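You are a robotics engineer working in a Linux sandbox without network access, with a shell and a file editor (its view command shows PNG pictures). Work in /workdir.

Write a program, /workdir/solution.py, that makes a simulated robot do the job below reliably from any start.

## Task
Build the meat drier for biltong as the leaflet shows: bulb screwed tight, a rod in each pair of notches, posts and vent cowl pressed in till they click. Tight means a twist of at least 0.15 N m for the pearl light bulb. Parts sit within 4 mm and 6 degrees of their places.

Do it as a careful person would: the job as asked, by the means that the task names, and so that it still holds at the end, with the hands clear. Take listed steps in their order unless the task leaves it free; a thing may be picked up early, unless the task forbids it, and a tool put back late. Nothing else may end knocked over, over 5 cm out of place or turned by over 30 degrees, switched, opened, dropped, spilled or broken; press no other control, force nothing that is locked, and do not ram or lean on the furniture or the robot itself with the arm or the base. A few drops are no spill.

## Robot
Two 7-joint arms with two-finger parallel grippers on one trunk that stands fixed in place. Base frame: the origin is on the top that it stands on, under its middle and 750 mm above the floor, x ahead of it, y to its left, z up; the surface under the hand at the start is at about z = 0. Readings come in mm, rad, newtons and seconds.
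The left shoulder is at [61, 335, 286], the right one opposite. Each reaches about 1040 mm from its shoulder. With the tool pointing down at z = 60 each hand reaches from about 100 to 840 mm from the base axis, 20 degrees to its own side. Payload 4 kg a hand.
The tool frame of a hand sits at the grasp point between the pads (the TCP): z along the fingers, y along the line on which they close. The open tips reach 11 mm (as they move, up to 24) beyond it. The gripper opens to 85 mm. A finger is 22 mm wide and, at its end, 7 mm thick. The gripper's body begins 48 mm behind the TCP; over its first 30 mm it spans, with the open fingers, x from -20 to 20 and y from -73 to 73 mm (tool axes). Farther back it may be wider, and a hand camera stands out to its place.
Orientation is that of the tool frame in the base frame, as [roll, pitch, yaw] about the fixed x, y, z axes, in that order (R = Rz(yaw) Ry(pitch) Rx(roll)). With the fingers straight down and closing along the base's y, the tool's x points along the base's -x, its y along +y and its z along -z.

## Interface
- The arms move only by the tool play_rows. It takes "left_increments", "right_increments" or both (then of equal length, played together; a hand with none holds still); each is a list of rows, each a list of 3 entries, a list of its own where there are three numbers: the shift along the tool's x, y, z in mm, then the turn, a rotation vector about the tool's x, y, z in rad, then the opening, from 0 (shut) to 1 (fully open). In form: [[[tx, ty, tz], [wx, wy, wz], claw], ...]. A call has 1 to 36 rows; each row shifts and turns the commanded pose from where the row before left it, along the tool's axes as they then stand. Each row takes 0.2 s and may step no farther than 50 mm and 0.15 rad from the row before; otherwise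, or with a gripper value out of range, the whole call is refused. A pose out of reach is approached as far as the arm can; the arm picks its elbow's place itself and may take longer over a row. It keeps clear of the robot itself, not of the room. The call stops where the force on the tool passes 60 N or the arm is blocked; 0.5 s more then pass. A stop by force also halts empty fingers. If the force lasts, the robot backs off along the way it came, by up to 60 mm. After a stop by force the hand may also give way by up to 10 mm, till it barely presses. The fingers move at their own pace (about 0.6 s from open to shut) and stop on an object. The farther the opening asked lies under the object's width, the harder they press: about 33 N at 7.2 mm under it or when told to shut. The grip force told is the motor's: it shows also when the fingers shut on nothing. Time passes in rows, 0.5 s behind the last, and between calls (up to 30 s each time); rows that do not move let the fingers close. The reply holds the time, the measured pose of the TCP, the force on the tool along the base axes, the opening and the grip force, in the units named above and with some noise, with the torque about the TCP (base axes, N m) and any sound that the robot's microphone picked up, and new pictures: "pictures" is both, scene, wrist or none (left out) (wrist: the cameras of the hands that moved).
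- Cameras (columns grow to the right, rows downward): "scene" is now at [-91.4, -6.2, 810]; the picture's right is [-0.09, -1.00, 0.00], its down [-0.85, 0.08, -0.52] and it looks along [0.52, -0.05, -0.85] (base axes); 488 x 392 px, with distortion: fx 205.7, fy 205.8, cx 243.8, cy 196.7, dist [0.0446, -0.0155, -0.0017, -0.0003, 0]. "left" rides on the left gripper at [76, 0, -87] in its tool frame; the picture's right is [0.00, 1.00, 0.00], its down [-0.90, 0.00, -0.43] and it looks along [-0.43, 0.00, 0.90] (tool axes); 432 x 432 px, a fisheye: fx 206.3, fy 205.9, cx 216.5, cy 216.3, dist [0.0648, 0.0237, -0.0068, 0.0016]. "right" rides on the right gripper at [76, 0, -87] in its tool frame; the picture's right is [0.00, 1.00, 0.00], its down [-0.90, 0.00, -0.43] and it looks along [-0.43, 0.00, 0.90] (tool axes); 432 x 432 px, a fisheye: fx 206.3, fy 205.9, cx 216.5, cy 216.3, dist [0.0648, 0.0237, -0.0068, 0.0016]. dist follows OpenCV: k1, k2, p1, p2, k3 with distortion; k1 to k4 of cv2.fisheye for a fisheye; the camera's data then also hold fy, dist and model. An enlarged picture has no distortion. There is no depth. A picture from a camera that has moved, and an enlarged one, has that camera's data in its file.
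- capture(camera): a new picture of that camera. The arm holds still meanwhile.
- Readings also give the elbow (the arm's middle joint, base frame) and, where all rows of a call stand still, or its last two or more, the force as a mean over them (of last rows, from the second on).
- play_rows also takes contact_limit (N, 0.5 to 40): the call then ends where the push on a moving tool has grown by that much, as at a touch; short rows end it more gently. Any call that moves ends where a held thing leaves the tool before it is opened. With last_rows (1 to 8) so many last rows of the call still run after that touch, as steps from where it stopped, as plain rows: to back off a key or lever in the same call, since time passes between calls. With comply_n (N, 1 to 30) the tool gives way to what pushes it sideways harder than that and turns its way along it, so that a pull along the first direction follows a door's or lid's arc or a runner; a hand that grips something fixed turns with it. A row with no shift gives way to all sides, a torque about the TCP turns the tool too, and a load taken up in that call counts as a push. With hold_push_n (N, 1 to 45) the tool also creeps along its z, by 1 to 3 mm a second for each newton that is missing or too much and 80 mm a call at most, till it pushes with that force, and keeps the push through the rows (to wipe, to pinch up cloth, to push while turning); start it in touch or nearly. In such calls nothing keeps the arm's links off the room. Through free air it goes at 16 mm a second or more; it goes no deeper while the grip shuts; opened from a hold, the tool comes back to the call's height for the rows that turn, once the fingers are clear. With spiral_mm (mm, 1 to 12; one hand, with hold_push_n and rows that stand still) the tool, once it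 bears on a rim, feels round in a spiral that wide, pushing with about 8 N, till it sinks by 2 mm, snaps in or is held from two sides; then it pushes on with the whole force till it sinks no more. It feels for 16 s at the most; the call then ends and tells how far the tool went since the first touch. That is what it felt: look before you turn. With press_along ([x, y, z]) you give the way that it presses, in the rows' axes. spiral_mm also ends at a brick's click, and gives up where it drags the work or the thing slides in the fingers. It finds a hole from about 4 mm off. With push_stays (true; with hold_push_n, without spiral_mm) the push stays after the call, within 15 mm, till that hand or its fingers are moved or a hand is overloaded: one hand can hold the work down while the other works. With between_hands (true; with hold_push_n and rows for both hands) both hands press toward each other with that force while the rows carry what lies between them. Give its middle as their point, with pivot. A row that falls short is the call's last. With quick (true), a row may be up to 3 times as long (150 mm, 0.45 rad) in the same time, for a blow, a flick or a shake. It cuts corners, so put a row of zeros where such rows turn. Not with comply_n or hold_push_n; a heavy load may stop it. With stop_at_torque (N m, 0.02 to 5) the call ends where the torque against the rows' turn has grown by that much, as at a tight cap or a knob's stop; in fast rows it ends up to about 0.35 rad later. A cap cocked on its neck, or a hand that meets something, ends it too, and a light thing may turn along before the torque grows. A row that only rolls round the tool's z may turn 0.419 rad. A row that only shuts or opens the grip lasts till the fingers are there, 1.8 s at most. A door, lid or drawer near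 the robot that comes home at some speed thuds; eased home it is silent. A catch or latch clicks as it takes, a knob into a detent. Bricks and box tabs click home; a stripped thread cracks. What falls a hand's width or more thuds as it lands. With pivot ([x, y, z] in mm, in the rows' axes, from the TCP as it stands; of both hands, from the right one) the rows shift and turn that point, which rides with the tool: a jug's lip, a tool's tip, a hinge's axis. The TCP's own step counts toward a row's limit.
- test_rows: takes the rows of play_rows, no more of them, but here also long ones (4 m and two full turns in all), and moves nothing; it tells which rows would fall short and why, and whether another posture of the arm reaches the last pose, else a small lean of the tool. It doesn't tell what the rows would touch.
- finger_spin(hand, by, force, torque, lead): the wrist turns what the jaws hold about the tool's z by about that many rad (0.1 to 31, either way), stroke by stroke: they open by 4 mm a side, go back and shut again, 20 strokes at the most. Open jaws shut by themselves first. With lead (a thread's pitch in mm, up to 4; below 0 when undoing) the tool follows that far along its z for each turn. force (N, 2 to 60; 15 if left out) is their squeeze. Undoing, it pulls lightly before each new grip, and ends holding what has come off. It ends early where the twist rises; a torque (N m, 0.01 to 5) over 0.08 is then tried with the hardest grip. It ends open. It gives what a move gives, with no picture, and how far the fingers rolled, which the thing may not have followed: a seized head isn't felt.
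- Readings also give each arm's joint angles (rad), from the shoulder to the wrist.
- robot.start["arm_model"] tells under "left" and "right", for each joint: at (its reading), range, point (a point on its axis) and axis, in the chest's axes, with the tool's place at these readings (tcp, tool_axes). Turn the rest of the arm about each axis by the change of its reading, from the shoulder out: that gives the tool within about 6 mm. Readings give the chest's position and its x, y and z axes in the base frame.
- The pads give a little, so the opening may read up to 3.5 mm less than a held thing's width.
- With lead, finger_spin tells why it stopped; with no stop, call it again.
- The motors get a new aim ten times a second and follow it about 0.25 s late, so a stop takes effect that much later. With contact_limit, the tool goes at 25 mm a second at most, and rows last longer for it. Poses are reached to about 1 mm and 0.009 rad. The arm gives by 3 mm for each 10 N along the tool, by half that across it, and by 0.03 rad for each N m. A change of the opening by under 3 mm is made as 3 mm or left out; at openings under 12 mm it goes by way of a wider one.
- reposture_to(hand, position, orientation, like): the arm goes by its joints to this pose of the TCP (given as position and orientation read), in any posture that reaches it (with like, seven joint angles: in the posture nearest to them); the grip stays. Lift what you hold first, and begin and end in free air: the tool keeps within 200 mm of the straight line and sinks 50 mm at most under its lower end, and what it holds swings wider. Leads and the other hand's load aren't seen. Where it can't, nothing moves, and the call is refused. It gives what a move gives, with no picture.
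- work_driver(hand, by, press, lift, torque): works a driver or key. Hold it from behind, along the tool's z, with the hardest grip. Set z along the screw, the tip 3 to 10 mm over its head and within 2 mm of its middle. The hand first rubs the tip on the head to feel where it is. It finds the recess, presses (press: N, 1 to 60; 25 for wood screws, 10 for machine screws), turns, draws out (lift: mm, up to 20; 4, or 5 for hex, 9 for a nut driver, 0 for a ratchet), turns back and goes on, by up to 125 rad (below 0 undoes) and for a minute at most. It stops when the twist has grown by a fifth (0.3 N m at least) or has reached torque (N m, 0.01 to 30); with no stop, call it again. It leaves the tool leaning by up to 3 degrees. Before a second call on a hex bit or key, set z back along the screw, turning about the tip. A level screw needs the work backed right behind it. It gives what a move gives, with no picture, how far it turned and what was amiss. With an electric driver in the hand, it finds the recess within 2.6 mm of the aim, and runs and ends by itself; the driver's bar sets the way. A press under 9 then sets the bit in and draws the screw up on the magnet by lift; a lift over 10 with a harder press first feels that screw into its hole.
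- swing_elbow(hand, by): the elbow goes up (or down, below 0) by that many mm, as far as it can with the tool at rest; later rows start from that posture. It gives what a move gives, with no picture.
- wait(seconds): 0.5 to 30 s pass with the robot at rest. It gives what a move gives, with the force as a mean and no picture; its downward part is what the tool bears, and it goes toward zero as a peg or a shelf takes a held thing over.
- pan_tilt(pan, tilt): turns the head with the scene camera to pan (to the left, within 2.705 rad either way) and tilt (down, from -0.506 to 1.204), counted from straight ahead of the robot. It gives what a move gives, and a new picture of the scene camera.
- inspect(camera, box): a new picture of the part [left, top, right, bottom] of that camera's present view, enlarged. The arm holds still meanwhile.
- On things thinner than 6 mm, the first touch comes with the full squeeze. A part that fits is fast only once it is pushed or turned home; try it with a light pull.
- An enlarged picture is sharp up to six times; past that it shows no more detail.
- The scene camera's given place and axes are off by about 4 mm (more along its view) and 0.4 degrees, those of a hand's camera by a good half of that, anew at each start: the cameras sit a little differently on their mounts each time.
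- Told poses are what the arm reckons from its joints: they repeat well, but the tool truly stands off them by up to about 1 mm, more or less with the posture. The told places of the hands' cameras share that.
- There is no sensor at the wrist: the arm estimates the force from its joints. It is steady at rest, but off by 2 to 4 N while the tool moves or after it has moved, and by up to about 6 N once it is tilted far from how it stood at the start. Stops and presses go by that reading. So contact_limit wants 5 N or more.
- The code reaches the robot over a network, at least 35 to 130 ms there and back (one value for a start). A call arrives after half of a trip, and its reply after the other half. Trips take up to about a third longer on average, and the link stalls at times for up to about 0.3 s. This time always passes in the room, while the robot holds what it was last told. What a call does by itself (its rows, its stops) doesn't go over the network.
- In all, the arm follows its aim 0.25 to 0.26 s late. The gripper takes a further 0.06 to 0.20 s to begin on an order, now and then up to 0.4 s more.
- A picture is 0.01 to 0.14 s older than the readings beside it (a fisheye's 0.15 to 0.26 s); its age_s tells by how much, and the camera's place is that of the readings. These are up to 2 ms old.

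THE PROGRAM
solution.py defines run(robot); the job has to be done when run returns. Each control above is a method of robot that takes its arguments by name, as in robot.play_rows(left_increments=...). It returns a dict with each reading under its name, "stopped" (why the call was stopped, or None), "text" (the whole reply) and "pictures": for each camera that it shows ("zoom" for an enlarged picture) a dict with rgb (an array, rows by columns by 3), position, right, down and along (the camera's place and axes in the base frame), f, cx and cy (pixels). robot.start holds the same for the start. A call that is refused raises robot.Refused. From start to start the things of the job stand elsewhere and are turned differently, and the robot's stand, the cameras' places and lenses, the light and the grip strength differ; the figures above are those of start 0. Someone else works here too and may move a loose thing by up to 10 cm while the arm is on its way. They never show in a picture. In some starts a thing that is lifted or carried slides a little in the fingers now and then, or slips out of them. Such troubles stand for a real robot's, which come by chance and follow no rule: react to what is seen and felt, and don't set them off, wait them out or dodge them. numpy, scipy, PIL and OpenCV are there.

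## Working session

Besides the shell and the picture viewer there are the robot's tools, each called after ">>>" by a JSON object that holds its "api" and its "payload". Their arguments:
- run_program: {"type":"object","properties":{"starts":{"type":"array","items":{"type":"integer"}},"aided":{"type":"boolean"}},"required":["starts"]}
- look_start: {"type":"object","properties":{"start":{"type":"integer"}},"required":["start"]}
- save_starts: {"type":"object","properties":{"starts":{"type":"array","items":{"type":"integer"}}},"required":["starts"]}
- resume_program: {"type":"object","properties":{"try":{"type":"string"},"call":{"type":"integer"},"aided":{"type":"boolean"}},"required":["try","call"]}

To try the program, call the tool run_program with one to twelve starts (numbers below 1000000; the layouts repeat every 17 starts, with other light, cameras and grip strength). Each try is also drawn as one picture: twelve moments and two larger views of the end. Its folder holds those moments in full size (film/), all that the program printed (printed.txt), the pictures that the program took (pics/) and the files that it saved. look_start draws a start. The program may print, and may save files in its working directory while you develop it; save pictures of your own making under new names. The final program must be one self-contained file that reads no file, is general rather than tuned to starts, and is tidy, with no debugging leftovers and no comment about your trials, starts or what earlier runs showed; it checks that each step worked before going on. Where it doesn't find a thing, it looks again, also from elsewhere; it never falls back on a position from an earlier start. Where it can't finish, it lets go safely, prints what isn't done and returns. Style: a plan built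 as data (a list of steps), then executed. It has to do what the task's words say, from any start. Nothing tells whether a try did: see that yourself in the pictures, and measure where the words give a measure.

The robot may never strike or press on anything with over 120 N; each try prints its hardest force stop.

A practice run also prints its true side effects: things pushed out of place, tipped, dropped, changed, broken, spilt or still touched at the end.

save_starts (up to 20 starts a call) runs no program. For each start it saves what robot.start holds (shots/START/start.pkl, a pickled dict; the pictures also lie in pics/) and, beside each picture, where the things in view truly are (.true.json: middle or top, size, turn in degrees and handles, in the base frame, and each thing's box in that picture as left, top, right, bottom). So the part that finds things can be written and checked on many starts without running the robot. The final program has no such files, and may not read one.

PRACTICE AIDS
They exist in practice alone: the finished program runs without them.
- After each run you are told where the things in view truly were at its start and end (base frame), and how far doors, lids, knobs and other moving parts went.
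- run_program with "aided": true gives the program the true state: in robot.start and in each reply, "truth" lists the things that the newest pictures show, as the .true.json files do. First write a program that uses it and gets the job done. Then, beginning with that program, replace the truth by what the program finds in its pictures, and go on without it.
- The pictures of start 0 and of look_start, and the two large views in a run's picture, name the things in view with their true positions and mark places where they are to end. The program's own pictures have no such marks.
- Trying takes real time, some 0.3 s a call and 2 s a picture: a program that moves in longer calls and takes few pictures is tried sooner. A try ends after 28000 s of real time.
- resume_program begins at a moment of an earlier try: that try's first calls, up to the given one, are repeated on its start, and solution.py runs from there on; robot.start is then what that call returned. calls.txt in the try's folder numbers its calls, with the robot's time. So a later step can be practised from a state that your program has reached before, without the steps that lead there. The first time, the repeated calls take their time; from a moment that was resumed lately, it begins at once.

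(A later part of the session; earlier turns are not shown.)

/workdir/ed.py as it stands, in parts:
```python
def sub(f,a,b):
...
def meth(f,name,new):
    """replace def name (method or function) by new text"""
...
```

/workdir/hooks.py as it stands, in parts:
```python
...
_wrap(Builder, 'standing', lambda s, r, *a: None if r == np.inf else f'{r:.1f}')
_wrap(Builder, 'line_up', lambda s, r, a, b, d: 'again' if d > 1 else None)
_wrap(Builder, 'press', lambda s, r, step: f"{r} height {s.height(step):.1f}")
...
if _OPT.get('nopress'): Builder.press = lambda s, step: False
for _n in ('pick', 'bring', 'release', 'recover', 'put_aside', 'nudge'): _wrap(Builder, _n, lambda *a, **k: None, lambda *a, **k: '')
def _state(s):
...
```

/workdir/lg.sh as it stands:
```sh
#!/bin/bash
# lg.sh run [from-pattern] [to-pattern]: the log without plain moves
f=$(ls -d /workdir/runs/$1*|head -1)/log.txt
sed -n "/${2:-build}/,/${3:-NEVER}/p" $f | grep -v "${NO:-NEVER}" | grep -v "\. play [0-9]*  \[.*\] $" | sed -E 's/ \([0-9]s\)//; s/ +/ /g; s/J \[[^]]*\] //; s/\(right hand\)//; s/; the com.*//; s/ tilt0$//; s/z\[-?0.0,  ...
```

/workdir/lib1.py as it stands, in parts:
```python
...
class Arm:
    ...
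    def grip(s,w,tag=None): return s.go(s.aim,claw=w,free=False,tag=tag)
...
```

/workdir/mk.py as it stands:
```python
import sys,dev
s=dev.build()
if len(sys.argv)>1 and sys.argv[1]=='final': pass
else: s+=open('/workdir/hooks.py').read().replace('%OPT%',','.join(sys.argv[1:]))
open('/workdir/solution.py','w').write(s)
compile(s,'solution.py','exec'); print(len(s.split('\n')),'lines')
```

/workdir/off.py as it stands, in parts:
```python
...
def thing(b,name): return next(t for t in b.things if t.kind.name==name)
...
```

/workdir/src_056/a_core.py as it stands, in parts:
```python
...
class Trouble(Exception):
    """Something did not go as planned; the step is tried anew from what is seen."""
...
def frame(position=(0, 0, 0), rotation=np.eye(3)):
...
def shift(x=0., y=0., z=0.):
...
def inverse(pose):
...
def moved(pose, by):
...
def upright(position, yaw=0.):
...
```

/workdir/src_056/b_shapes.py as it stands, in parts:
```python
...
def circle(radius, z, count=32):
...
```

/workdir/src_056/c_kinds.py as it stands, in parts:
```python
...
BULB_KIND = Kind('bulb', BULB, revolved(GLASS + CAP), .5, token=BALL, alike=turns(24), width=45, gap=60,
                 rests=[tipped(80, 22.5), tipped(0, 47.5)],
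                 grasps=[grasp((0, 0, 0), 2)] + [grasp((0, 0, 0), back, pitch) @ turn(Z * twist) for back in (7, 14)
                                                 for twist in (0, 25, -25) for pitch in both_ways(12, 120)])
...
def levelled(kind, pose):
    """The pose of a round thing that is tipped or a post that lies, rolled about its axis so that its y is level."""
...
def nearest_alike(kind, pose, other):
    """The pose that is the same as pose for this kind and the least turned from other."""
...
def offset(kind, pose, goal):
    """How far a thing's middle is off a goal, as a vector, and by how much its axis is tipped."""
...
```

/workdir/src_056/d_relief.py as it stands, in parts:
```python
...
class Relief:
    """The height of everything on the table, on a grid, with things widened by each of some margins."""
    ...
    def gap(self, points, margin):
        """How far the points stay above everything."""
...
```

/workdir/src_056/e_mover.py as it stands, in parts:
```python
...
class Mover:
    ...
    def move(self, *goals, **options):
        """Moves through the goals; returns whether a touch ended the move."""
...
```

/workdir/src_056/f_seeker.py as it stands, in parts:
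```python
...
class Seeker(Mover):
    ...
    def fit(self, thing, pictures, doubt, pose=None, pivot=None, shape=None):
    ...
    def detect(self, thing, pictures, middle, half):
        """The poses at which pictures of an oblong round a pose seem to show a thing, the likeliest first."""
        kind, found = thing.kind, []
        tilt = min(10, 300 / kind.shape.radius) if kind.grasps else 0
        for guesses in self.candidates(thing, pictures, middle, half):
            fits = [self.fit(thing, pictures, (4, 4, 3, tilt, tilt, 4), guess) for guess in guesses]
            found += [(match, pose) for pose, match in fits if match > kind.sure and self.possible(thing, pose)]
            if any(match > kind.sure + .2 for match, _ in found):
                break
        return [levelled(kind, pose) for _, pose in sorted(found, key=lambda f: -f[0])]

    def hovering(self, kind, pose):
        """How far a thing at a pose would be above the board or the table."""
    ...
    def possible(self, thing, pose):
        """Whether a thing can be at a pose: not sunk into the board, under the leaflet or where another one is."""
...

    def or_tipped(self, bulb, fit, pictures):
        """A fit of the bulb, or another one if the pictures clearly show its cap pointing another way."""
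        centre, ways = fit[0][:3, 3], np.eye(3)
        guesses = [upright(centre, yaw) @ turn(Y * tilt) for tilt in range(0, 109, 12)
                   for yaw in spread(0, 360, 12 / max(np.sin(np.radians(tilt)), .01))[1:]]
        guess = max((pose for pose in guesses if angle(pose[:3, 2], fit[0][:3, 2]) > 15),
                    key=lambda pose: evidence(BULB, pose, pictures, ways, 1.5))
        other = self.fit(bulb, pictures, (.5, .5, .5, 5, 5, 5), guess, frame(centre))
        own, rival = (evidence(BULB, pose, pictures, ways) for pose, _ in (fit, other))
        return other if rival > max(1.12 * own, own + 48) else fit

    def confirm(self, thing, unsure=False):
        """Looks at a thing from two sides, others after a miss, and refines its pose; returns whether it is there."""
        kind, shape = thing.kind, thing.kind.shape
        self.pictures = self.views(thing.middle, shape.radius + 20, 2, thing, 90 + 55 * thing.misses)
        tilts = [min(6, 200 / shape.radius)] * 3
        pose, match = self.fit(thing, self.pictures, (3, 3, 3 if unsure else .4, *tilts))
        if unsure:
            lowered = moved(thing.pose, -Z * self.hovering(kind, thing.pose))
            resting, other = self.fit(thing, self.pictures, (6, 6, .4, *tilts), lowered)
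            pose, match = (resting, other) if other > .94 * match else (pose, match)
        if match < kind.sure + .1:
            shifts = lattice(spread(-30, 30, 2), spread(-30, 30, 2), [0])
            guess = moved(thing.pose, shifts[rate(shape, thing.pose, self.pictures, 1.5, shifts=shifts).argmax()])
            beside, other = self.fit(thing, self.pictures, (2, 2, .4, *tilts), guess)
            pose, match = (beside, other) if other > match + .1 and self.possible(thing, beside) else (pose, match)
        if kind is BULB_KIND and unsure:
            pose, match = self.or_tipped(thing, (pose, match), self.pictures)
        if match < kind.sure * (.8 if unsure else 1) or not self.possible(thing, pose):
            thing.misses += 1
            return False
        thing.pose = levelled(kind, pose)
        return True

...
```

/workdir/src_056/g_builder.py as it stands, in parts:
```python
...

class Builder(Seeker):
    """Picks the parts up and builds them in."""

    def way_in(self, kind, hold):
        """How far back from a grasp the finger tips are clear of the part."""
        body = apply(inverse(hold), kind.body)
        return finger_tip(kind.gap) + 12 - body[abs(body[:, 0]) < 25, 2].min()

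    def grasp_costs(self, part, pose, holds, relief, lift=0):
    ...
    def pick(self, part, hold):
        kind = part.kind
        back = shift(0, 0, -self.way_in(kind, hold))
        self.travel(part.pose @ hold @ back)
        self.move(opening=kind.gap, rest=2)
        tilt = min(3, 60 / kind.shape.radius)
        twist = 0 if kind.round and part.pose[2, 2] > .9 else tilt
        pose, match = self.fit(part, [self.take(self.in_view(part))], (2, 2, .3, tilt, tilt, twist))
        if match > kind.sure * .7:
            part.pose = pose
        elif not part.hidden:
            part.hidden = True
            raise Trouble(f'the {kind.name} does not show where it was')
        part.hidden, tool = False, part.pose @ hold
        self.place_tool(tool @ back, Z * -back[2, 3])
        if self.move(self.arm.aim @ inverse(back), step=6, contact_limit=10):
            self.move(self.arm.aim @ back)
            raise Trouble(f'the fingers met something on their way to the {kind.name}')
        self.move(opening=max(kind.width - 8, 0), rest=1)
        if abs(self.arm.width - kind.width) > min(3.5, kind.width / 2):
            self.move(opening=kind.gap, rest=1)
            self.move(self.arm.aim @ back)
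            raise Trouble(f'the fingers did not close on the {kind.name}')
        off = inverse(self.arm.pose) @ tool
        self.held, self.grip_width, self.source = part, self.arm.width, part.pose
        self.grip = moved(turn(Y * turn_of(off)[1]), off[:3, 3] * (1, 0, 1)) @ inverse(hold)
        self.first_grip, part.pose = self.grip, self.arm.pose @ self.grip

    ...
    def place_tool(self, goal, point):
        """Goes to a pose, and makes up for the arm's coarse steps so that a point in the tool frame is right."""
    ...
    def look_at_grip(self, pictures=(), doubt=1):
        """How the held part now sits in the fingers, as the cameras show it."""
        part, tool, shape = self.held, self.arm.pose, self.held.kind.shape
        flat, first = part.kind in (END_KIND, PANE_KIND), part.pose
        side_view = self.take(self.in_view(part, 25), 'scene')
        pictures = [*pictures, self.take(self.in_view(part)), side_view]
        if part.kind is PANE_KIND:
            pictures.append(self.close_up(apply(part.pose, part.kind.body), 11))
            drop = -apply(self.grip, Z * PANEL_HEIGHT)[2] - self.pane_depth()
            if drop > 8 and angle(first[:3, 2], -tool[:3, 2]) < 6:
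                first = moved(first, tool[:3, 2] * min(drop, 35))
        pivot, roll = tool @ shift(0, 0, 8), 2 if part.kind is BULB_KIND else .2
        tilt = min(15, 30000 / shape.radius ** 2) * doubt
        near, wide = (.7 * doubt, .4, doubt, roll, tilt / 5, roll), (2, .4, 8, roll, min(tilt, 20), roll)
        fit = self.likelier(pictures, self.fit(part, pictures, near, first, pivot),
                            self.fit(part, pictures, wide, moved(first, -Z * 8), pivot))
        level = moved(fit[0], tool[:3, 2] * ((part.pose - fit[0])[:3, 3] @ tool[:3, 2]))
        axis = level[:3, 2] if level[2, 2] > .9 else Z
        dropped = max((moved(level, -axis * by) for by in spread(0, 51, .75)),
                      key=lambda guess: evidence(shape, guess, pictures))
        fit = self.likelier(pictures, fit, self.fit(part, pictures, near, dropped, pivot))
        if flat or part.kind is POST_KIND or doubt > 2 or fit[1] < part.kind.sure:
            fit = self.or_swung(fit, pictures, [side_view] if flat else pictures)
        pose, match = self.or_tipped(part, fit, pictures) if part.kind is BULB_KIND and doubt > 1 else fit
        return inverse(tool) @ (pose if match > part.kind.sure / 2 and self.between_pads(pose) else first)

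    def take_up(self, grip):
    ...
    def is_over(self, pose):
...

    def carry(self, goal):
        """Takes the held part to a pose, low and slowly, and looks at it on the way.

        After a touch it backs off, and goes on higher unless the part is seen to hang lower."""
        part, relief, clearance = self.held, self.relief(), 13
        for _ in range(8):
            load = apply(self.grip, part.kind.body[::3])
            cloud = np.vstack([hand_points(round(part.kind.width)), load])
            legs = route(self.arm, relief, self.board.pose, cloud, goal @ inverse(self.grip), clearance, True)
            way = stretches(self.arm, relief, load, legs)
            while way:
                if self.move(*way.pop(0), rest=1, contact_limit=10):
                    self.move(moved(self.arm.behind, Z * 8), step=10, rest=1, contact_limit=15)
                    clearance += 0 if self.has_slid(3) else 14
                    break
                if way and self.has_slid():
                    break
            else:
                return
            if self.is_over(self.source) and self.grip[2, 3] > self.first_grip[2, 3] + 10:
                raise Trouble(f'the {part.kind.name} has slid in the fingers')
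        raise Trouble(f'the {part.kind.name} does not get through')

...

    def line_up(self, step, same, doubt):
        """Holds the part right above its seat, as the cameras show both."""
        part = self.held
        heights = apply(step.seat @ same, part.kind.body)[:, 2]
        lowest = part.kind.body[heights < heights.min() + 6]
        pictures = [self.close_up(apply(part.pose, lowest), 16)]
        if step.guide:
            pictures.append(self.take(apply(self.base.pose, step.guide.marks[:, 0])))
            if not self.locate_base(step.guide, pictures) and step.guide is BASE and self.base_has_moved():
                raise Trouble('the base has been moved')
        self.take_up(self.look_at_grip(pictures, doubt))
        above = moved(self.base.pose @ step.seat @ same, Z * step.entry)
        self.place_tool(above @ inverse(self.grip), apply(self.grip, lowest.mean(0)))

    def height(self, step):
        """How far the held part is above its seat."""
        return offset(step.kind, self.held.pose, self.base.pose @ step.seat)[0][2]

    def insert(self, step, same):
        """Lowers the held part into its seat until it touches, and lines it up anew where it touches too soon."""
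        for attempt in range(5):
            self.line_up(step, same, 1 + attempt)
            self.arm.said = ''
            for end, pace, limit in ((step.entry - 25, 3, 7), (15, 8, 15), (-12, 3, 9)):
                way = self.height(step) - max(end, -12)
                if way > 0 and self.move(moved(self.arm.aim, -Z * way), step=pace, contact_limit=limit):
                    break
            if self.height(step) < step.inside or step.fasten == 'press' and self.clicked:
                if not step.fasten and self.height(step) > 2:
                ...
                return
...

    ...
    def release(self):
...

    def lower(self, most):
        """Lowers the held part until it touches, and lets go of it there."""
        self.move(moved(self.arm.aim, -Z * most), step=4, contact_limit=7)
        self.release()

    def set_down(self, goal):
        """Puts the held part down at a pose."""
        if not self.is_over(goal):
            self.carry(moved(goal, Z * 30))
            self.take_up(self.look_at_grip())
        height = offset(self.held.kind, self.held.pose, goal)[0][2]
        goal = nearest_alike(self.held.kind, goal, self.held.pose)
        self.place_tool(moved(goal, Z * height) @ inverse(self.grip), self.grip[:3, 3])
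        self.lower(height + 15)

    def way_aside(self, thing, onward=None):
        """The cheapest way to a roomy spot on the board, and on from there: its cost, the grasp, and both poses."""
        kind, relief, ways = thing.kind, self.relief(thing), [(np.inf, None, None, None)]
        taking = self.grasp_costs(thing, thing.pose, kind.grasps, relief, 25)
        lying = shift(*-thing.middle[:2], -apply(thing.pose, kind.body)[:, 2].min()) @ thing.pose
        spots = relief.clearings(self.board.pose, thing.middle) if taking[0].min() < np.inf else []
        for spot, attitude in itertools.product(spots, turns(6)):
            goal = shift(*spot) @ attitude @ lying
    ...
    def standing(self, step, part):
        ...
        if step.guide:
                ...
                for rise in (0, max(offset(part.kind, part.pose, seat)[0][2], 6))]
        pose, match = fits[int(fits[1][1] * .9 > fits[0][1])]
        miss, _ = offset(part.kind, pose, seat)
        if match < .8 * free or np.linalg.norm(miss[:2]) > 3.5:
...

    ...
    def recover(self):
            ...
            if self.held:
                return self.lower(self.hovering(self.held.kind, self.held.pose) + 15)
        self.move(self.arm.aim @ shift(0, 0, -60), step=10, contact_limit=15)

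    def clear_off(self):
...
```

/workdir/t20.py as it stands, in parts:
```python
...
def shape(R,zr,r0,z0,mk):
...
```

```bash
cd /workdir && cat > /tmp/e.py <<'EOF'
from ed import *
# bulb at rest
sub('f', '''    def or_tipped(self''', '''    def at_rest(self, thing, pose):
        """A fitted pose put right by how things rest: a bulb that stands with nothing to lean on is upright."""
        if thing.kind is BULB_KIND and pose[2, 2] > .5:
            others = Relief([other for other in self.things if other is not thing])
            if others.gap(pose[:3, 3] + circle(26, -30), 2) > 0:
                return frame(pose[:3, 3])
        return levelled(thing.kind, pose)

    def or_tipped(self''')
sub('f', "return [levelled(kind, pose) for _, pose in sorted(found", "return [self.at_rest(thing, pose) for _, pose in sorted(found")
sub('f', "        thing.pose = levelled(kind, pose)\n", "        thing.pose = self.at_rest(thing, pose)\n")
sub('f', '''        if unsure:
            lowered = moved(thing.pose, -Z * self.hovering(kind, thing.pose))
            resting, other = self.fit(thing, self.pictures, (6, 6, .4, *tilts), lowered)
            pose, match = (resting, other) if other > .94 * match else (pose, match)
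''', '''        drop = self.hovering(kind, thing.pose)
        if unsure and drop < 60:
            lower, other = self.fit(thing, self.pictures, (6, 6, .4, *tilts), moved(thing.pose, -Z * drop))
            pose, match = (lower, other) if other > .94 * match and self.possible(thing, lower) else (pose, match)
''')
sub('g', "        tilt = min(3, 60 / kind.shape.radius)\n", "        tilt = 0 if kind is BULB_KIND and part.pose[2, 2] > .999 else min(3, 60 / kind.shape.radius)\n")
sub('g', '''        pivot, roll = tool @ shift(0, 0, 8), 2 if part.kind is BULB_KIND else .2
        tilt = min(15, 30000 / shape.radius ** 2) * doubt
''', '''        pivot, tilt, roll = tool @ shift(0, 0, 8), min(15, 30000 / shape.radius ** 2) * doubt, .2
        if part.kind is BULB_KIND:
            tilt, roll = (3, .5) if doubt == 1 and self.source[2, 2] > .999 else (tilt, 2)
''')
sub('g', '''        pose, match = self.or_tipped(part, fit, pictures) if part.kind is BULB_KIND and doubt > 1 else fit
''', '''        pose, match = fit
''')
sub('g', '''            if self.is_over(self.source) and self.grip[2, 3] > self.first_grip[2, 3] + 10:
                raise''', '''            if self.wants_new_grip():
                raise''')
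sub('g', '''    def carry(self''', '''    def height_over(self, pose):
        return offset(self.held.kind, self.held.pose, pose)[0][2]

    def wants_new_grip(self):
        """Whether the held part has slid down over where it came from, back into its place or almost out of the grip."""
        overlap = self.way_in(self.held.kind, inverse(self.grip)) - 12
        return (self.is_over(self.source) and self.grip[2, 3] > self.first_grip[2, 3] + 10
                and (self.height_over(self.source) < 4 or overlap < 25))

    def carry(self''')
sub('g', "        return offset(step.kind, self.held.pose, self.base.pose @ step.seat)[0][2]\n", "        return self.height_over(self.base.pose @ step.seat)\n")
sub('g', '''class Builder(Seeker):''', '''# How far to one side a part is tried, one time after another, where it does not go in.
DITHER = 1.3 * np.array([0 * X, 0 * X, X, -X, Y, -Y])


class Builder(Seeker):''')
sub('g', "def line_up(self, step, same, doubt):", "def line_up(self, step, same, attempt):")
sub('g', '''        self.take_up(self.look_at_grip(pictures, doubt))
        above = moved(self.base.pose @ step.seat @ same, Z * step.entry)
''', '''        self.take_up(self.look_at_grip(pictures, min(1 + attempt, 3)))
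        above = self.base.pose @ moved(step.seat @ same, Z * step.entry + DITHER[attempt])
''')
sub('g', '''        for attempt in range(5):
            self.line_up(step, same, 1 + attempt)
''', '''        for attempt in range(len(DITHER)):
            self.line_up(step, same, attempt)
''')
meth('g', 'lower', '''
    def lower(self, most):
        """Lowers the held part until it touches."""
        self.move(moved(self.arm.aim, -Z * most), step=4, contact_limit=7)
''')
meth('g', 'set_down', '''
    def set_down(self, goal):
        """Puts the held part down at a pose, and lines it up anew where it touches too soon."""
        if not self.is_over(goal):
            self.carry(moved(goal, Z * 30))
            self.take_up(self.look_at_grip())
        goal = nearest_alike(self.held.kind, goal, self.held.pose)
        for side in DITHER:
            height = self.height_over(goal)
            self.place_tool(moved(goal, Z * height + side) @ inverse(self.grip), self.grip[:3, 3])
            self.lower(height + 15)
            if self.height_over(goal) < 7:
                return self.release()
            self.move(moved(self.arm.aim, Z * 6), rest=1)
            self.take_up(self.look_at_grip((), 2))
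        raise Trouble(f'the {self.held.kind.name} does not come to rest')
''')
sub('g', '''                return self.lower(self.hovering(self.held.kind, self.held.pose) + 15)
''', '''                self.lower(self.hovering(self.held.kind, self.held.pose) + 15)
                return self.release()
''')
sub('hooks.py', "'again' if d > 1 else None", "'again' if d > 0 else None")
sub('hooks.py', "'put_aside', 'nudge'):", "'put_aside', 'nudge', 'set_down'):")
EOF
PYTHONPATH=. python3 /tmp/e.py && python3 mk.py && python3 -c "import solution" && awk 'length>120{print FILENAME": "FNR}' src/*.py; grep -n "def circle" -A4 src/*.py
```

```text
2050 lines
src/g_builder.py: 202
src/b_shapes.py:13:def circle(radius, z, count=32):
src/b_shapes.py-14-    t = np.arange(count) * 2 * np.pi / count
src/b_shapes.py-15-    return np.column_stack([radius * np.cos(t), radius * np.sin(t), np.full(count, z)])
src/b_shapes.py-16-
src/b_shapes.py-17-
```

```bash
cd /workdir && cat > /tmp/e.py <<'EOF'
from ed import *
sub('g', '"""Whether the held part has slid down over where it came from, back into its place or almost out of the grip."""', '"""Whether the held part has slid down over where it came from, back into it or almost out of the grip."""')
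EOF
PYTHONPATH=. python3 /tmp/e.py && python3 mk.py
```

```text
2050 lines
```

>>> {"api": "run_program", "payload": {"starts": [132,133,135,136,140,141,142,144], "aided": true}}

```text
start 132: the program ran to its end; ended at 1419 s after 901 calls; force stops 0; side effects: none; picture: runs/057_start132/film.png
truly, at the start (base frame, mm): bulb guard middle [613.0, -406.0, 59.0], turned 142.0 degrees; end panel middle [285.0, 19.0, 111.0], turned 135.0 degrees; clear side pane middle [203.0, 101.0, 111.0], turned 135.0 degrees; end panel middle [246.0, 58.0, 111.0], turned 135.0 degrees; clear side pane middle [161.0, 143.0, 111.0], turned 135.0 degrees; hanging rod middle [527.0, -52.0, 28.0], turned 135.0 degrees; hanging rod middle [557.0, -22.0, 28.0], turned 135.0 degrees; hanging rod middle [587.0, 7.0, 28.0], turned 135.0 degrees; drier lid middle [704.0, -259.0, 29.0], turned -28.0 degrees; pearl light bulb middle [527.0, -314.0, 47.0], turned 135.0 degrees; corner post middle [410.0, 156.0, 121.0], turned 135.0 degrees; corner post middle [370.0, 195.0, 121.0], turned 135.0 degrees; corner post middle [331.0, 235.0, 121.0], turned 135.0 degrees; corner post middle [291.0, 274.0, 121.0], turned 135.0 degrees; vent cowl middle [767.0, -463.0, 16.0], turned -57.0 degrees; meat drier leaflet middle [430.0, -464.0, 133.0], turned 127.0 degrees
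truly, at the end (base frame, mm): bulb guard middle [439.0, -141.0, 87.0], turned 139.0 degrees; end panel middle [502.0, -205.0, 139.0], turned 135.0 degrees; clear side pane middle [481.0, -98.0, 139.0], turned -135.0 degrees; end panel middle [374.0, -77.0, 139.0], turned 135.0 degrees; clear side pane middle [396.0, -182.0, 139.0], turned -135.0 degrees; hanging rod middle [416.0, -164.0, 218.0], turned 135.0 degrees; hanging rod middle [438.0, -142.0, 218.0], turned 135.0 degrees; hanging rod middle [460.0, -120.0, 218.0], turned 135.0 degrees; drier lid middle [439.0, -141.0, 248.0], turned -45.0 degrees; pearl light bulb middle [438.0, -141.0, 83.0], turned 138.0 degrees; corner post middle [333.0, -119.0, 131.0], turned 135.0 degrees; corner post middle [418.0, -35.0, 131.0], turned 135.0 degrees; corner post middle [459.0, -247.0, 131.0], turned 135.0 degrees; corner post middle [544.0, -163.0, 131.0], turned 135.0 degrees; vent cowl middle [439.0, -141.0, 270.0], turned -62.0 degrees; drier base middle [438.0, -141.0, 40.0], turned 135.0 degrees
real 1636s cpu 244s calls 901 pics 456 mem 296

start 133: the program ran to its end; ended at 1414 s after 834 calls; force stops 0; side effects: none; picture: runs/057_start133/film.png
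truly, at the start (base frame, mm): bulb guard middle [617.0, -364.0, 59.0], turned -180.0 degrees; end panel middle [285.0, 19.0, 111.0], turned 135.0 degrees; clear side pane middle [203.0, 101.0, 111.0], turned 135.0 degrees; end panel middle [246.0, 58.0, 111.0], turned 135.0 degrees; clear side pane middle [161.0, 143.0, 111.0], turned 135.0 degrees; hanging rod middle [527.0, -52.0, 28.0], turned 135.0 degrees; hanging rod middle [557.0, -22.0, 28.0], turned 135.0 degrees; hanging rod middle [587.0, 7.0, 28.0], turned 135.0 degrees; drier lid middle [787.0, -261.0, 29.0], turned -139.0 degrees; pearl light bulb middle [568.0, -251.0, 31.0], turned 37.0 degrees; corner post middle [410.0, 156.0, 121.0], turned 135.0 degrees; corner post middle [370.0, 195.0, 121.0], turned 135.0 degrees; corner post middle [331.0, 235.0, 121.0], turned 135.0 degrees; corner post middle [291.0, 274.0, 121.0], turned 135.0 degrees; vent cowl middle [714.0, -476.0, 28.0], turned 114.0 degrees; meat drier leaflet middle [425.0, -458.0, 133.0], turned 138.0 degrees
truly, at the end (base frame, mm): bulb guard middle [439.0, -140.0, 87.0], turned 180.0 degrees; end panel middle [376.0, -76.0, 139.0], turned 135.0 degrees; clear side pane middle [396.0, -183.0, 139.0], turned -135.0 degrees; end panel middle [502.0, -204.0, 139.0], turned 134.0 degrees; clear side pane middle [480.0, -99.0, 139.0], turned -135.0 degrees; hanging rod middle [462.0, -119.0, 218.0], turned 135.0 degrees; hanging rod middle [440.0, -140.0, 218.0], turned 135.0 degrees; hanging rod middle [416.0, -163.0, 218.0], turned 135.0 degrees; drier lid middle [439.0, -142.0, 248.0], turned 135.0 degrees; pearl light bulb middle [438.0, -141.0, 83.0], turned -120.0 degrees; corner post middle [544.0, -163.0, 131.0],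 turned 134.0 degrees; corner post middle [459.0, -247.0, 131.0], turned 135.0 degrees; corner post middle [418.0, -35.0, 131.0], turned 135.0 degrees; corner post middle [332.0, -119.0, 131.0], turned 135.0 degrees; vent cowl middle [439.0, -142.0, 270.0], turned 121.0 degrees; drier base middle [438.0, -141.0, 40.0], turned 135.0 degrees
set the lid on the posts: the lid does not show where it was
real 1562s cpu 237s calls 833 pics 423 mem 292

start 135: the program ran to its end; ended at 1397 s after 858 calls; force stops 0; side effects: none; picture: runs/057_start135/film.png
truly, at the start (base frame, mm): bulb guard middle [634.0, -362.0, 59.0], turned 68.0 degrees; end panel middle [285.0, 19.0, 111.0], turned 135.0 degrees; clear side pane middle [203.0, 101.0, 111.0], turned 135.0 degrees; end panel middle [246.0, 58.0, 111.0], turned 135.0 degrees; clear side pane middle [161.0, 143.0, 111.0], turned 135.0 degrees; hanging rod middle [527.0, -52.0, 28.0], turned 135.0 degrees; hanging rod middle [557.0, -22.0, 28.0], turned 135.0 degrees; hanging rod middle [587.0, 7.0, 28.0], turned 135.0 degrees; drier lid middle [732.0, -272.0, 29.0], turned 135.0 degrees; pearl light bulb middle [529.0, -257.0, 31.0], turned 97.0 degrees; corner post middle [410.0, 156.0, 121.0], turned 135.0 degrees; corner post middle [370.0, 195.0, 121.0], turned 135.0 degrees; corner post middle [331.0, 235.0, 121.0], turned 135.0 degrees; corner post middle [291.0, 274.0, 121.0], turned 135.0 degrees; vent cowl middle [694.0, -467.0, 28.0], turned 151.0 degrees; meat drier leaflet middle [467.0, -480.0, 133.0], turned 136.0 degrees
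truly, at the end (base frame, mm): bulb guard middle [438.0, -140.0, 87.0], turned 68.0 degrees; end panel middle [375.0, -76.0, 139.0], turned 135.0 degrees; clear side pane middle [395.0, -182.0, 139.0], turned -136.0 degrees; end panel middle [502.0, -204.0, 139.0], turned 135.0 degrees; clear side pane middle [481.0, -98.0, 139.0], turned -135.0 degrees; hanging rod middle [461.0, -118.0, 218.0], turned 135.0 degrees; hanging rod middle [439.0, -139.0, 218.0], turned 135.0 degrees; hanging rod middle [416.0, -163.0, 218.0], turned 135.0 degrees; drier lid middle [439.0, -141.0, 248.0], turned 135.0 degrees; pearl light bulb middle [438.0, -141.0, 83.0], turned 100.0 degrees; corner post middle [544.0, -163.0, 131.0], turned 135.0 degrees; corner post middle [458.0, -247.0, 131.0], turned 135.0 degrees; corner post middle [418.0, -34.0, 131.0], turned 135.0 degrees; corner post middle [332.0, -118.0, 131.0], turned 135.0 degrees; vent cowl middle [439.0, -141.0, 270.0], turned 154.0 degrees; drier base middle [438.0, -141.0, 40.0], turned 135.0 degrees
real 1554s cpu 223s calls 857 pics 438 mem 292

start 136: the program ran to its end; ended at 1288 s after 801 calls; force stops 0; side effects: none; picture: runs/057_start136/film.png
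truly, at the start (base frame, mm): bulb guard middle [598.0, -371.0, 59.0], turned 135.0 degrees; end panel middle [285.0, 19.0, 111.0], turned 135.0 degrees; clear side pane middle [203.0, 101.0, 111.0], turned 135.0 degrees; end panel middle [246.0, 58.0, 111.0], turned 135.0 degrees; clear side pane middle [161.0, 143.0, 111.0], turned 135.0 degrees; hanging rod middle [527.0, -52.0, 28.0], turned 135.0 degrees; hanging rod middle [557.0, -23.0, 28.0], turned 135.0 degrees; hanging rod middle [587.0, 7.0, 28.0], turned 135.0 degrees; drier lid middle [775.0, -280.0, 29.0], turned 153.0 degrees; pearl light bulb middle [527.0, -315.0, 47.0], turned 135.0 degrees; corner post middle [410.0, 156.0, 121.0], turned 135.0 degrees; corner post middle [371.0, 195.0, 121.0], turned 135.0 degrees; corner post middle [331.0, 235.0, 121.0], turned 135.0 degrees; corner post middle [291.0, 274.0, 121.0], turned 135.0 degrees; vent cowl middle [699.0, -482.0, 28.0], turned 77.0 degrees; drier base middle [438.0, -141.0, 40.0], turned 135.0 degrees
truly, at the end (base frame, mm): bulb guard middle [434.0, -142.0, 87.0], turned 128.0 degrees; end panel middle [374.0, -74.0, 139.0], turned 132.0 degrees; clear side pane middle [389.0, -181.0, 139.0], turned -138.0 degrees; end panel middle [494.0, -207.0, 139.0], turned 132.0 degrees; clear side pane middle [479.0, -102.0, 139.0], turned -138.0 degrees; hanging rod middle [457.0, -119.0, 218.0], turned 132.0 degrees; hanging rod middle [435.0, -140.0, 218.0], turned 132.0 degrees; hanging rod middle [411.0, -162.0, 218.0], turned 132.0 degrees; drier lid middle [434.0, -142.0, 248.0], turned 132.0 degrees; pearl light bulb middle [433.0, -141.0, 83.0], turned 135.0 degrees; corner post middle [538.0, -168.0, 131.0], turned 132.0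 degrees; corner post middle [449.0, -248.0, 131.0], turned 132.0 degrees; corner post middle [418.0, -34.0, 131.0], turned 132.0 degrees; corner post middle [328.0, -115.0, 131.0], turned 132.0 degrees; vent cowl middle [434.0, -142.0, 270.0], turned 72.0 degrees; drier base middle [433.0, -141.0, 40.0], turned 132.0 degrees
real 1508s cpu 213s calls 801 pics 412 mem 293

start 140: the program ran to its end; ended at 1419 s after 933 calls; force stops 0; side effects: none; picture: runs/057_start140/film.png
truly, at the start (base frame, mm): bulb guard middle [598.0, -371.0, 59.0], turned 135.0 degrees; end panel middle [285.0, 19.0, 111.0], turned 135.0 degrees; clear side pane middle [203.0, 101.0, 111.0], turned 135.0 degrees; end panel middle [246.0, 58.0, 111.0], turned 135.0 degrees; clear side pane middle [161.0, 143.0, 111.0], turned 135.0 degrees; hanging rod middle [527.0, -52.0, 28.0], turned 135.0 degrees; hanging rod middle [557.0, -22.0, 28.0], turned 135.0 degrees; hanging rod middle [587.0, 7.0, 28.0], turned 135.0 degrees; drier lid middle [760.0, -268.0, 29.0], turned 46.0 degrees; pearl light bulb middle [584.0, -267.0, 31.0], turned -110.0 degrees; corner post middle [410.0, 156.0, 121.0], turned 135.0 degrees; corner post middle [370.0, 195.0, 121.0], turned 135.0 degrees; corner post middle [331.0, 235.0, 121.0], turned 135.0 degrees; corner post middle [291.0, 274.0, 121.0], turned 135.0 degrees; vent cowl middle [737.0, -488.0, 22.0], turned -69.0 degrees; meat drier leaflet middle [439.0, -461.0, 133.0], turned 132.0 degrees
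truly, at the end (base frame, mm): bulb guard middle [439.0, -142.0, 87.0], turned 136.0 degrees; end panel middle [375.0, -77.0, 139.0], turned 135.0 degrees; clear side pane middle [397.0, -184.0, 139.0], turned 45.0 degrees; end panel middle [502.0, -204.0, 139.0], turned 135.0 degrees; clear side pane middle [480.0, -98.0, 139.0], turned 45.0 degrees; hanging rod middle [461.0, -117.0, 218.0], turned 135.0 degrees; hanging rod middle [439.0, -140.0, 218.0], turned 135.0 degrees; hanging rod middle [416.0, -163.0, 218.0], turned 135.0 degrees; drier lid middle [438.0, -141.0, 248.0], turned 136.0 degrees; pearl light bulb middle [438.0, -142.0, 83.0], turned -75.0 degrees; corner post middle [544.0, -162.0, 131.0], turned 135.0 degrees; corner post middle [460.0, -248.0, 131.0], turned 135.0 degrees; corner post middle [417.0, -36.0, 131.0], turned 136.0 degrees; corner post middle [332.0, -121.0, 131.0], turned 135.0 degrees; vent cowl middle [438.0, -141.0, 270.0], turned -122.0 degrees; drier base middle [438.0, -142.0, 40.0], turned 135.0 degrees
real 1683s cpu 285s calls 933 pics 487 mem 293

start 141: the program ran to its end; ended at 1490 s after 933 calls; force stops 0; side effects: none; picture: runs/057_start141/film.png
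truly, at the start (base frame, mm): bulb guard middle [608.0, -405.0, 59.0], turned 45.0 degrees; end panel middle [285.0, 19.0, 111.0], turned 135.0 degrees; clear side pane middle [203.0, 101.0, 111.0], turned 135.0 degrees; end panel middle [246.0, 58.0, 111.0], turned 135.0 degrees; clear side pane middle [161.0, 143.0, 111.0], turned 135.0 degrees; hanging rod middle [527.0, -52.0, 28.0], turned 135.0 degrees; hanging rod middle [557.0, -22.0, 28.0], turned 135.0 degrees; hanging rod middle [587.0, 7.0, 28.0], turned 135.0 degrees; drier lid middle [732.0, -272.0, 29.0], turned 135.0 degrees; pearl light bulb middle [569.0, -352.0, 31.0], turned -94.0 degrees; corner post middle [410.0, 156.0, 121.0], turned 135.0 degrees; corner post middle [370.0, 195.0, 121.0], turned 135.0 degrees; corner post middle [331.0, 235.0, 121.0], turned 135.0 degrees; corner post middle [291.0, 274.0, 121.0], turned 135.0 degrees; vent cowl middle [740.0, -483.0, 22.0], turned -52.0 degrees; drier board middle [484.0, -95.0, 18.0], turned 135.0 degrees
truly, at the end (base frame, mm): bulb guard middle [438.0, -141.0, 87.0], turned 50.0 degrees; end panel middle [502.0, -206.0, 139.0], turned 134.0 degrees; clear side pane middle [483.0, -99.0, 139.0], turned -136.0 degrees; end panel middle [375.0, -77.0, 139.0], turned 135.0 degrees; clear side pane middle [397.0, -183.0, 139.0], turned -136.0 degrees; hanging rod middle [416.0, -163.0, 218.0], turned 134.0 degrees; hanging rod middle [437.0, -142.0, 218.0], turned 134.0 degrees; hanging rod middle [460.0, -119.0, 218.0], turned 134.0 degrees; drier lid middle [440.0, -141.0, 248.0], turned 134.0 degrees; pearl light bulb middle [439.0, -141.0, 83.0], turned -153.0 degrees; corner post middle [333.0, -119.0, 131.0], turned 134.0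 degrees; corner post middle [419.0, -35.0, 131.0], turned 135.0 degrees; corner post middle [459.0, -247.0, 131.0], turned 134.0 degrees; corner post middle [545.0, -163.0, 131.0], turned 134.0 degrees; vent cowl middle [440.0, -141.0, 270.0], turned -126.0 degrees; drier base middle [439.0, -141.0, 40.0], turned 134.0 degrees
screw in the bulb: the guard does not show where it was
real 1702s cpu 269s calls 933 pics 479 mem 294

start 142: the program ran to its end; ended at 1435 s after 897 calls; force stops 0; side effects: none; picture: runs/057_start142/film.png
truly, at the start (base frame, mm): bulb guard middle [608.0, -393.0, 59.0], turned -54.0 degrees; end panel middle [285.0, 19.0, 111.0], turned 135.0 degrees; clear side pane middle [203.0, 101.0, 111.0], turned 135.0 degrees; end panel middle [246.0, 58.0, 111.0], turned 135.0 degrees; clear side pane middle [161.0, 143.0, 111.0], turned 135.0 degrees; hanging rod middle [527.0, -52.0, 28.0], turned 135.0 degrees; hanging rod middle [557.0, -22.0, 28.0], turned 135.0 degrees; hanging rod middle [587.0, 7.0, 28.0], turned 135.0 degrees; drier lid middle [732.0, -272.0, 29.0], turned 135.0 degrees; pearl light bulb middle [552.0, -276.0, 31.0], turned -62.0 degrees; corner post middle [410.0, 156.0, 121.0], turned 135.0 degrees; corner post middle [370.0, 195.0, 121.0], turned 135.0 degrees; corner post middle [331.0, 235.0, 121.0], turned 135.0 degrees; corner post middle [291.0, 274.0, 121.0], turned 135.0 degrees; vent cowl middle [702.0, -463.0, 28.0], turned 49.0 degrees; meat drier leaflet middle [433.0, -447.0, 133.0], turned 135.0 degrees
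truly, at the end (base frame, mm): bulb guard middle [438.0, -141.0, 87.0], turned -56.0 degrees; end panel middle [377.0, -76.0, 139.0], turned 134.0 degrees; clear side pane middle [394.0, -182.0, 139.0], turned -136.0 degrees; end panel middle [500.0, -206.0, 139.0], turned 134.0 degrees; clear side pane middle [481.0, -99.0, 139.0], turned -136.0 degrees; hanging rod middle [462.0, -117.0, 218.0], turned 134.0 degrees; hanging rod middle [439.0, -140.0, 218.0], turned 134.0 degrees; hanging rod middle [416.0, -162.0, 218.0], turned 134.0 degrees; drier lid middle [438.0, -141.0, 248.0], turned 134.0 degrees; pearl light bulb middle [438.0, -141.0, 83.0], turned -79.0 degrees; corner post middle [543.0, -165.0, 131.0], turned 133.0 degrees; corner post middle [457.0, -248.0, 131.0], turned 133.0 degrees; corner post middle [419.0, -35.0, 131.0], turned 133.0 degrees; corner post middle [332.0, -117.0, 131.0], turned 133.0 degrees; vent cowl middle [438.0, -141.0, 270.0], turned 41.0 degrees; drier base middle [438.0, -141.0, 40.0], turned 134.0 degrees
press in the vent cowl: the cowl does not show where it was
press in the vent cowl: the cowl slipped out of the fingers
real 1670s cpu 258s calls 896 pics 460 mem 293

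start 144: the program ran to its end; ended at 1379 s after 855 calls; force stops 0; side effects: none; picture: runs/057_start144/film.png
truly, at the start (base frame, mm): bulb guard middle [615.0, -345.0, 59.0], turned -153.0 degrees; end panel middle [285.0, 19.0, 111.0], turned 135.0 degrees; clear side pane middle [203.0, 101.0, 111.0], turned 135.0 degrees; end panel middle [246.0, 58.0, 111.0], turned 135.0 degrees; clear side pane middle [161.0, 143.0, 111.0], turned 135.0 degrees; hanging rod middle [527.0, -52.0, 28.0], turned 135.0 degrees; hanging rod middle [557.0, -22.0, 28.0], turned 135.0 degrees; hanging rod middle [587.0, 7.0, 28.0], turned 135.0 degrees; drier lid middle [732.0, -272.0, 29.0], turned 135.0 degrees; pearl light bulb middle [563.0, -291.0, 31.0], turned 79.0 degrees; corner post middle [410.0, 156.0, 121.0], turned 135.0 degrees; corner post middle [370.0, 195.0, 121.0], turned 135.0 degrees; corner post middle [331.0, 235.0, 121.0], turned 135.0 degrees; corner post middle [291.0, 274.0, 121.0], turned 135.0 degrees; vent cowl middle [714.0, -435.0, 28.0], turned 123.0 degrees; meat drier leaflet middle [460.0, -474.0, 133.0], turned 136.0 degrees
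truly, at the end (base frame, mm): bulb guard middle [439.0, -140.0, 87.0], turned -158.0 degrees; end panel middle [376.0, -77.0, 139.0], turned 135.0 degrees; clear side pane middle [396.0, -183.0, 139.0], turned -135.0 degrees; end panel middle [503.0, -204.0, 139.0], turned 135.0 degrees; clear side pane middle [481.0, -98.0, 139.0], turned -135.0 degrees; hanging rod middle [462.0, -119.0, 218.0], turned 135.0 degrees; hanging rod middle [440.0, -140.0, 218.0], turned 135.0 degrees; hanging rod middle [417.0, -162.0, 218.0], turned 135.0 degrees; drier lid middle [438.0, -141.0, 248.0], turned 135.0 degrees; pearl light bulb middle [438.0, -141.0, 83.0], turned -61.0 degrees; corner post middle [544.0, -162.0, 131.0], turned 135.0 degrees; corner post middle [459.0, -247.0, 131.0], turned 135.0 degrees; corner post middle [417.0, -35.0, 131.0], turned 135.0 degrees; corner post middle [332.0, -120.0, 131.0], turned 135.0 degrees; vent cowl middle [438.0, -141.0, 270.0], turned 126.0 degrees; meat drier leaflet middle [460.0, -474.0, 133.0], turned 136.0 degrees
real 1556s cpu 229s calls 855 pics 437 mem 292
```

```bash
cd /workdir && python3 rep.py 057 900
```

```text
057_start132 done 15 2:slid | 5:touch,slid,E[0,-2,7],slid | 13:slid | 14:aside,repick
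057_start133 done 15 0:seek | 8:slid,E[-2,0,4] | 9:E[-1,-1,5],slid,E[0,0,5] | 13:MOVED lid,"the lid does not show where it was",seek,repick
057_start135 done 15 0:slid | 3:slid | 9:E[-1,0,4]
057_start136 done 15 0:MOVED base | 2:E[-1,-1,5] | 4:E[-1,0,5] | 7:slid | 8:E[-1,-1,4],E[0,0,5],E[0,-1,4] | 9:slid
057_start140 done 15 0:seek,slid | 14:seek,aside,repick
057_start141 done 15 0:aside,MOVED guard,"the guard does not show where it was",seek,repick | 1:slid | 7:touch | 14:seek,aside,repick
057_start142 done 15 4:E[-1,0,5] | 5:reach | 14:MOVED cowl,"the cowl does not show where it was",seek,repick,"the cowl slipped out of the fingers",repick
057_start144 done 15 0:MOVED guard | 1:seek | 12:slid
```

```bash
cd /workdir && NO="fit #" ./lg.sh 057_start136 "= 0 " "= 1 " | tail -28; echo ------; NO="fit #" ./lg.sh 057_start142 "= 5 " "= 6 " | grep -B4 -A4 reach; echo -----; NO="fit #" ./lg.sh 057_start141 "= 7 " "= 8 " | grep -B5 -A8 "'cl': 10.*TOUCH"; echo ----;  NO="fit #" ./lg.sh 057_start132 "= 5 " "= 6 " | grep -B5 -A12 "'cl': 10.*TOUCH"
```

```text
58 . play 3 {'cl': 10} [-180. 119.5 97.2] w43.5 F [0, 1, -1] 
60 < look_at_grip check_grip grip [0.3 0.4 2.3] [ 0.3 0.7 -0.1] ERR[-0.7 -0.7 1.4]
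61 . play 2 {'cl': 10} [-180.1 119.4 103.9] w43.5 F [-2, 1, -2] 
63 < look_at_grip check_grip grip [0.2 0.2 2.1] [ 0.3 0.9 -0.3] ERR[-0.6 -0.8 1.3]
64 . play 6 {'cl': 10} [-133.5 117. 103.4] w43.5 F [0, -2, -1] 
66 < look_at_grip check_grip grip [0.1 0.4 2.2] [ 0.2 0.4 -0. ] ERR[-0.6 -1.6 1.7] tilt1
67 . play 3 {'cl': 10} [-114.9 116.2 103.4] w43.2 F [0, 2, -1] 
69 < look_at_grip check_grip grip [0.4 0.4 4.5] [1.4 0.2 0.1] ERR[-0.5 -1.3 1.4] tilt2
70 . play 11 {'cl': 10} [-48.9 113.1 131.7] w43.2 F [-2, 0, -2] 
72 < look_at_grip check_grip grip [-0. 0.5 4.1] [1.2 0.3 0. ] ERR[-0.8 -1.1 2.1] tilt2
73 . play 4 {'cl': 10} [-29.8 94.3 131.5] w43.2 F [-1, -1, 0] 
75 < look_at_grip check_grip grip [0.1 0.3 4.2] [ 1.2 0.5 -0.2] ERR[-0.7 -1.1 1.8] tilt2
76 . play 3 {'cl': 10} [-17.5 81.7 131.4] w43.2 F [-1, 0, 0] 
78 < look_at_grip check_grip grip [-0.1 0.3 4.4] [0.8 0.3 0. ] ERR[-1. -0.7 1.5] tilt2
79 . play 6 {'cl': 10} [ -0.4 64. 123.5] w43.2 F [0, 0, -1] 
79 > insert 
83 < look_at_grip check_grip grip [1. 0.9 4. ] [ 2. -0.6 0.2] ERR[-1. -1.2 2. ] tilt2
84 . play 2 {'cl': 20} [ 0.6 64.6 125.4] w43.2 F [0, 1, 0] 
85 . play 9 {'cl': 7} [ 0.2 64.3 108.5] w43.2 F [-2, 0, 0] stopped in row 8 : TOUCH
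85 < insert height 9.1
86 MOVED drier base [ 0.4 65.6 40. ] -> [ 3.3 69.9 40. ]
86 . fing 0 {'by': 20, 'force': 15, 'torque': 0.25, 'lead': 3.6} [ 3.9 68.7 106.3] w63.2 F [-1, 1, 0] the twist at the wrist rose to the torque asked 
86 < screw True height 6.9
86 > release 
92 < standing 0.9
92 < build DONE screw in the bulb miss [-0.4 -0.1 0.9] tilt 0.1
Done: screw in the bulb
92 > build ==================== 1 set the guard over the bulb real 387s
------
301 > build ==================== 5 press in post 4 real 747s
302 . play 17 [483.6 -33.4 299.5] w40.5 F [0, 1, 1] right hand out of reach, approached as far as the arm can: row 13 (row 13: the arm would meet the 
305 < choose [0.1, 0.0, 1.0, 1.0]
305 > pick 
309 . play 2 {'cl': 20} [ 397.2 -124.2 263.9] w40.5 F [0, 0, 0] 
310 . play 13 {'cl': 10} [ 397.9 -123.8 186.3] w40.5 F [0, 0, 1] 
-----
442 < look_at_grip check_grip grip [ 0.5 -0.2 165.9] [0.1 0.2 0.1] ERR[0.2 0. 0.6] tilt2
443 . play 7 {'cl': 10} [243.5 61.1 205. ] w2.6 F [1, -1, 0] 
445 < look_at_grip check_grip grip [ 0.3 -0.4 165.9] [0.2 0.1 0.1] ERR[0.4 0.7 0.1] tilt1
446 . play 3 {'cl': 10} [224.7 60.7 205.4] w2.6 F [1, 0, -1] 
448 < look_at_grip check_grip grip [ -0.8 -0.7 167.7] [ 0.1 -0.3 0.2] ERR[0.4 0.6 1.7] tilt1
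449 . play 16 {'cl': 10} [212.6 60.1 191.6] w2.6 F [0, 1, 1] stopped in row 5 : TOUCH
450 . play 4 {'cl': 15} [223. 59.6 212.2] w2.6 F [1, -1, 0] 
452 < look_at_grip check_grip grip [ -0.7 -0.3 169.1] [ 0.1 -0.4 -0. ] ERR[-0.1 0.2 0.1] tilt1
453 . play 18 {'cl': 10} [125.8 62.7 215.7] w2.6 F [0, -1, 0] 
455 < look_at_grip check_grip grip [ -1.2 -0.3 167.8] [ 0. -0.3 0.2] ERR[0.6 1.2 1.9] tilt1
459 < look_at_grip check_grip grip [ -1.3 0.4 168.6] [-0.1 -0.4 -0. ] ERR[-0.2 0.6 0.7] tilt5
460 > insert 
464 < look_at_grip check_grip grip [ -2. 0.4 168.4] [-0.1 -0.8 0.1] ERR[0.3 0.2 1. ]
465 . play 2 {'cl': 20} [ 90.7 65.5 415.9] w2.6 F [1, 1, -1] 
----
290 . play 2 {'cl': 20} [ 398.2 -123.3 264.9] w40.5 F [-1, 1, -3] 
292 . play 13 {'cl': 10} [ 398.6 -124.8 187.7] w40.5 F [0, 0, 0] 
293 > bring 
294 . play 5 {'cl': 10} [ 397.9 -124.2 225.7] w20.1 F [-2, -1, -3] 
296 < look_at_grip check_grip grip [ 1.3 -0.3 176.4] [0. 0.3 0.2] ERR[ 0.1 -0.5 0.3]
297 . play 35 {'cl': 10} [364.7 -91.5 209.5] w20.1 F [-2, 2, -1] stopped in row 9 : TOUCH
298 . play 5 {'cl': 15} [ 385.5 -111.6 232.7] w20.1 F [-2, 0, -1] 
300 < look_at_grip check_grip SLID grip [ -0.5 0.6 190.6] [ 0. 2.4 -0.1] ERR[ 0.2 -2.4 7.1] tilt5
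301 . play 35 {'cl': 10} [164.3 -72.3 241.3] w20.1 F [-1, 2, -4] 
306 < look_at_grip check_grip SLID grip [ 3.6 0.4 196.2] [-0. 5.9 0.1] ERR[-0.2 0.5 0.3] tilt4
307 . play 9 {'cl': 10} [152.5 -72.3 247.4] w20.1 F [-1, 3, -2] 
309 < look_at_grip check_grip grip [ 3.1 0.4 196.9] [-0.1 5.8 0. ] ERR[0.3 0.8 0.3] tilt4
310 . play 5 {'cl': 10} [118.3 -66.4 247.4] w20.1 F [-1, 1, -2] 
312 < look_at_grip check_grip grip [ 3.2 0.1 196.8] [-0.1 5.8 0.2] ERR[ 0.3 1. -0.5] tilt4
313 . play 3 {'cl': 10} [ 99.4 -66.3 247.8] w20.1 F [-1, 0, -3] 
315 < look_at_grip check_grip grip [ 3.7 0.6 196.6] [-0.1 5.8 0. ] ERR[-0. -0.1 0. ] tilt4
316 . play 19 {'cl': 10} [-50.8 -50. 247.6] w20.1 F [-3, 2, -2] 
318 < look_at_grip check_grip grip [ 3.6 0.4 196.6] [-0.1 6. 0.1] ERR[ 0.3 0.5 -0.3]
```

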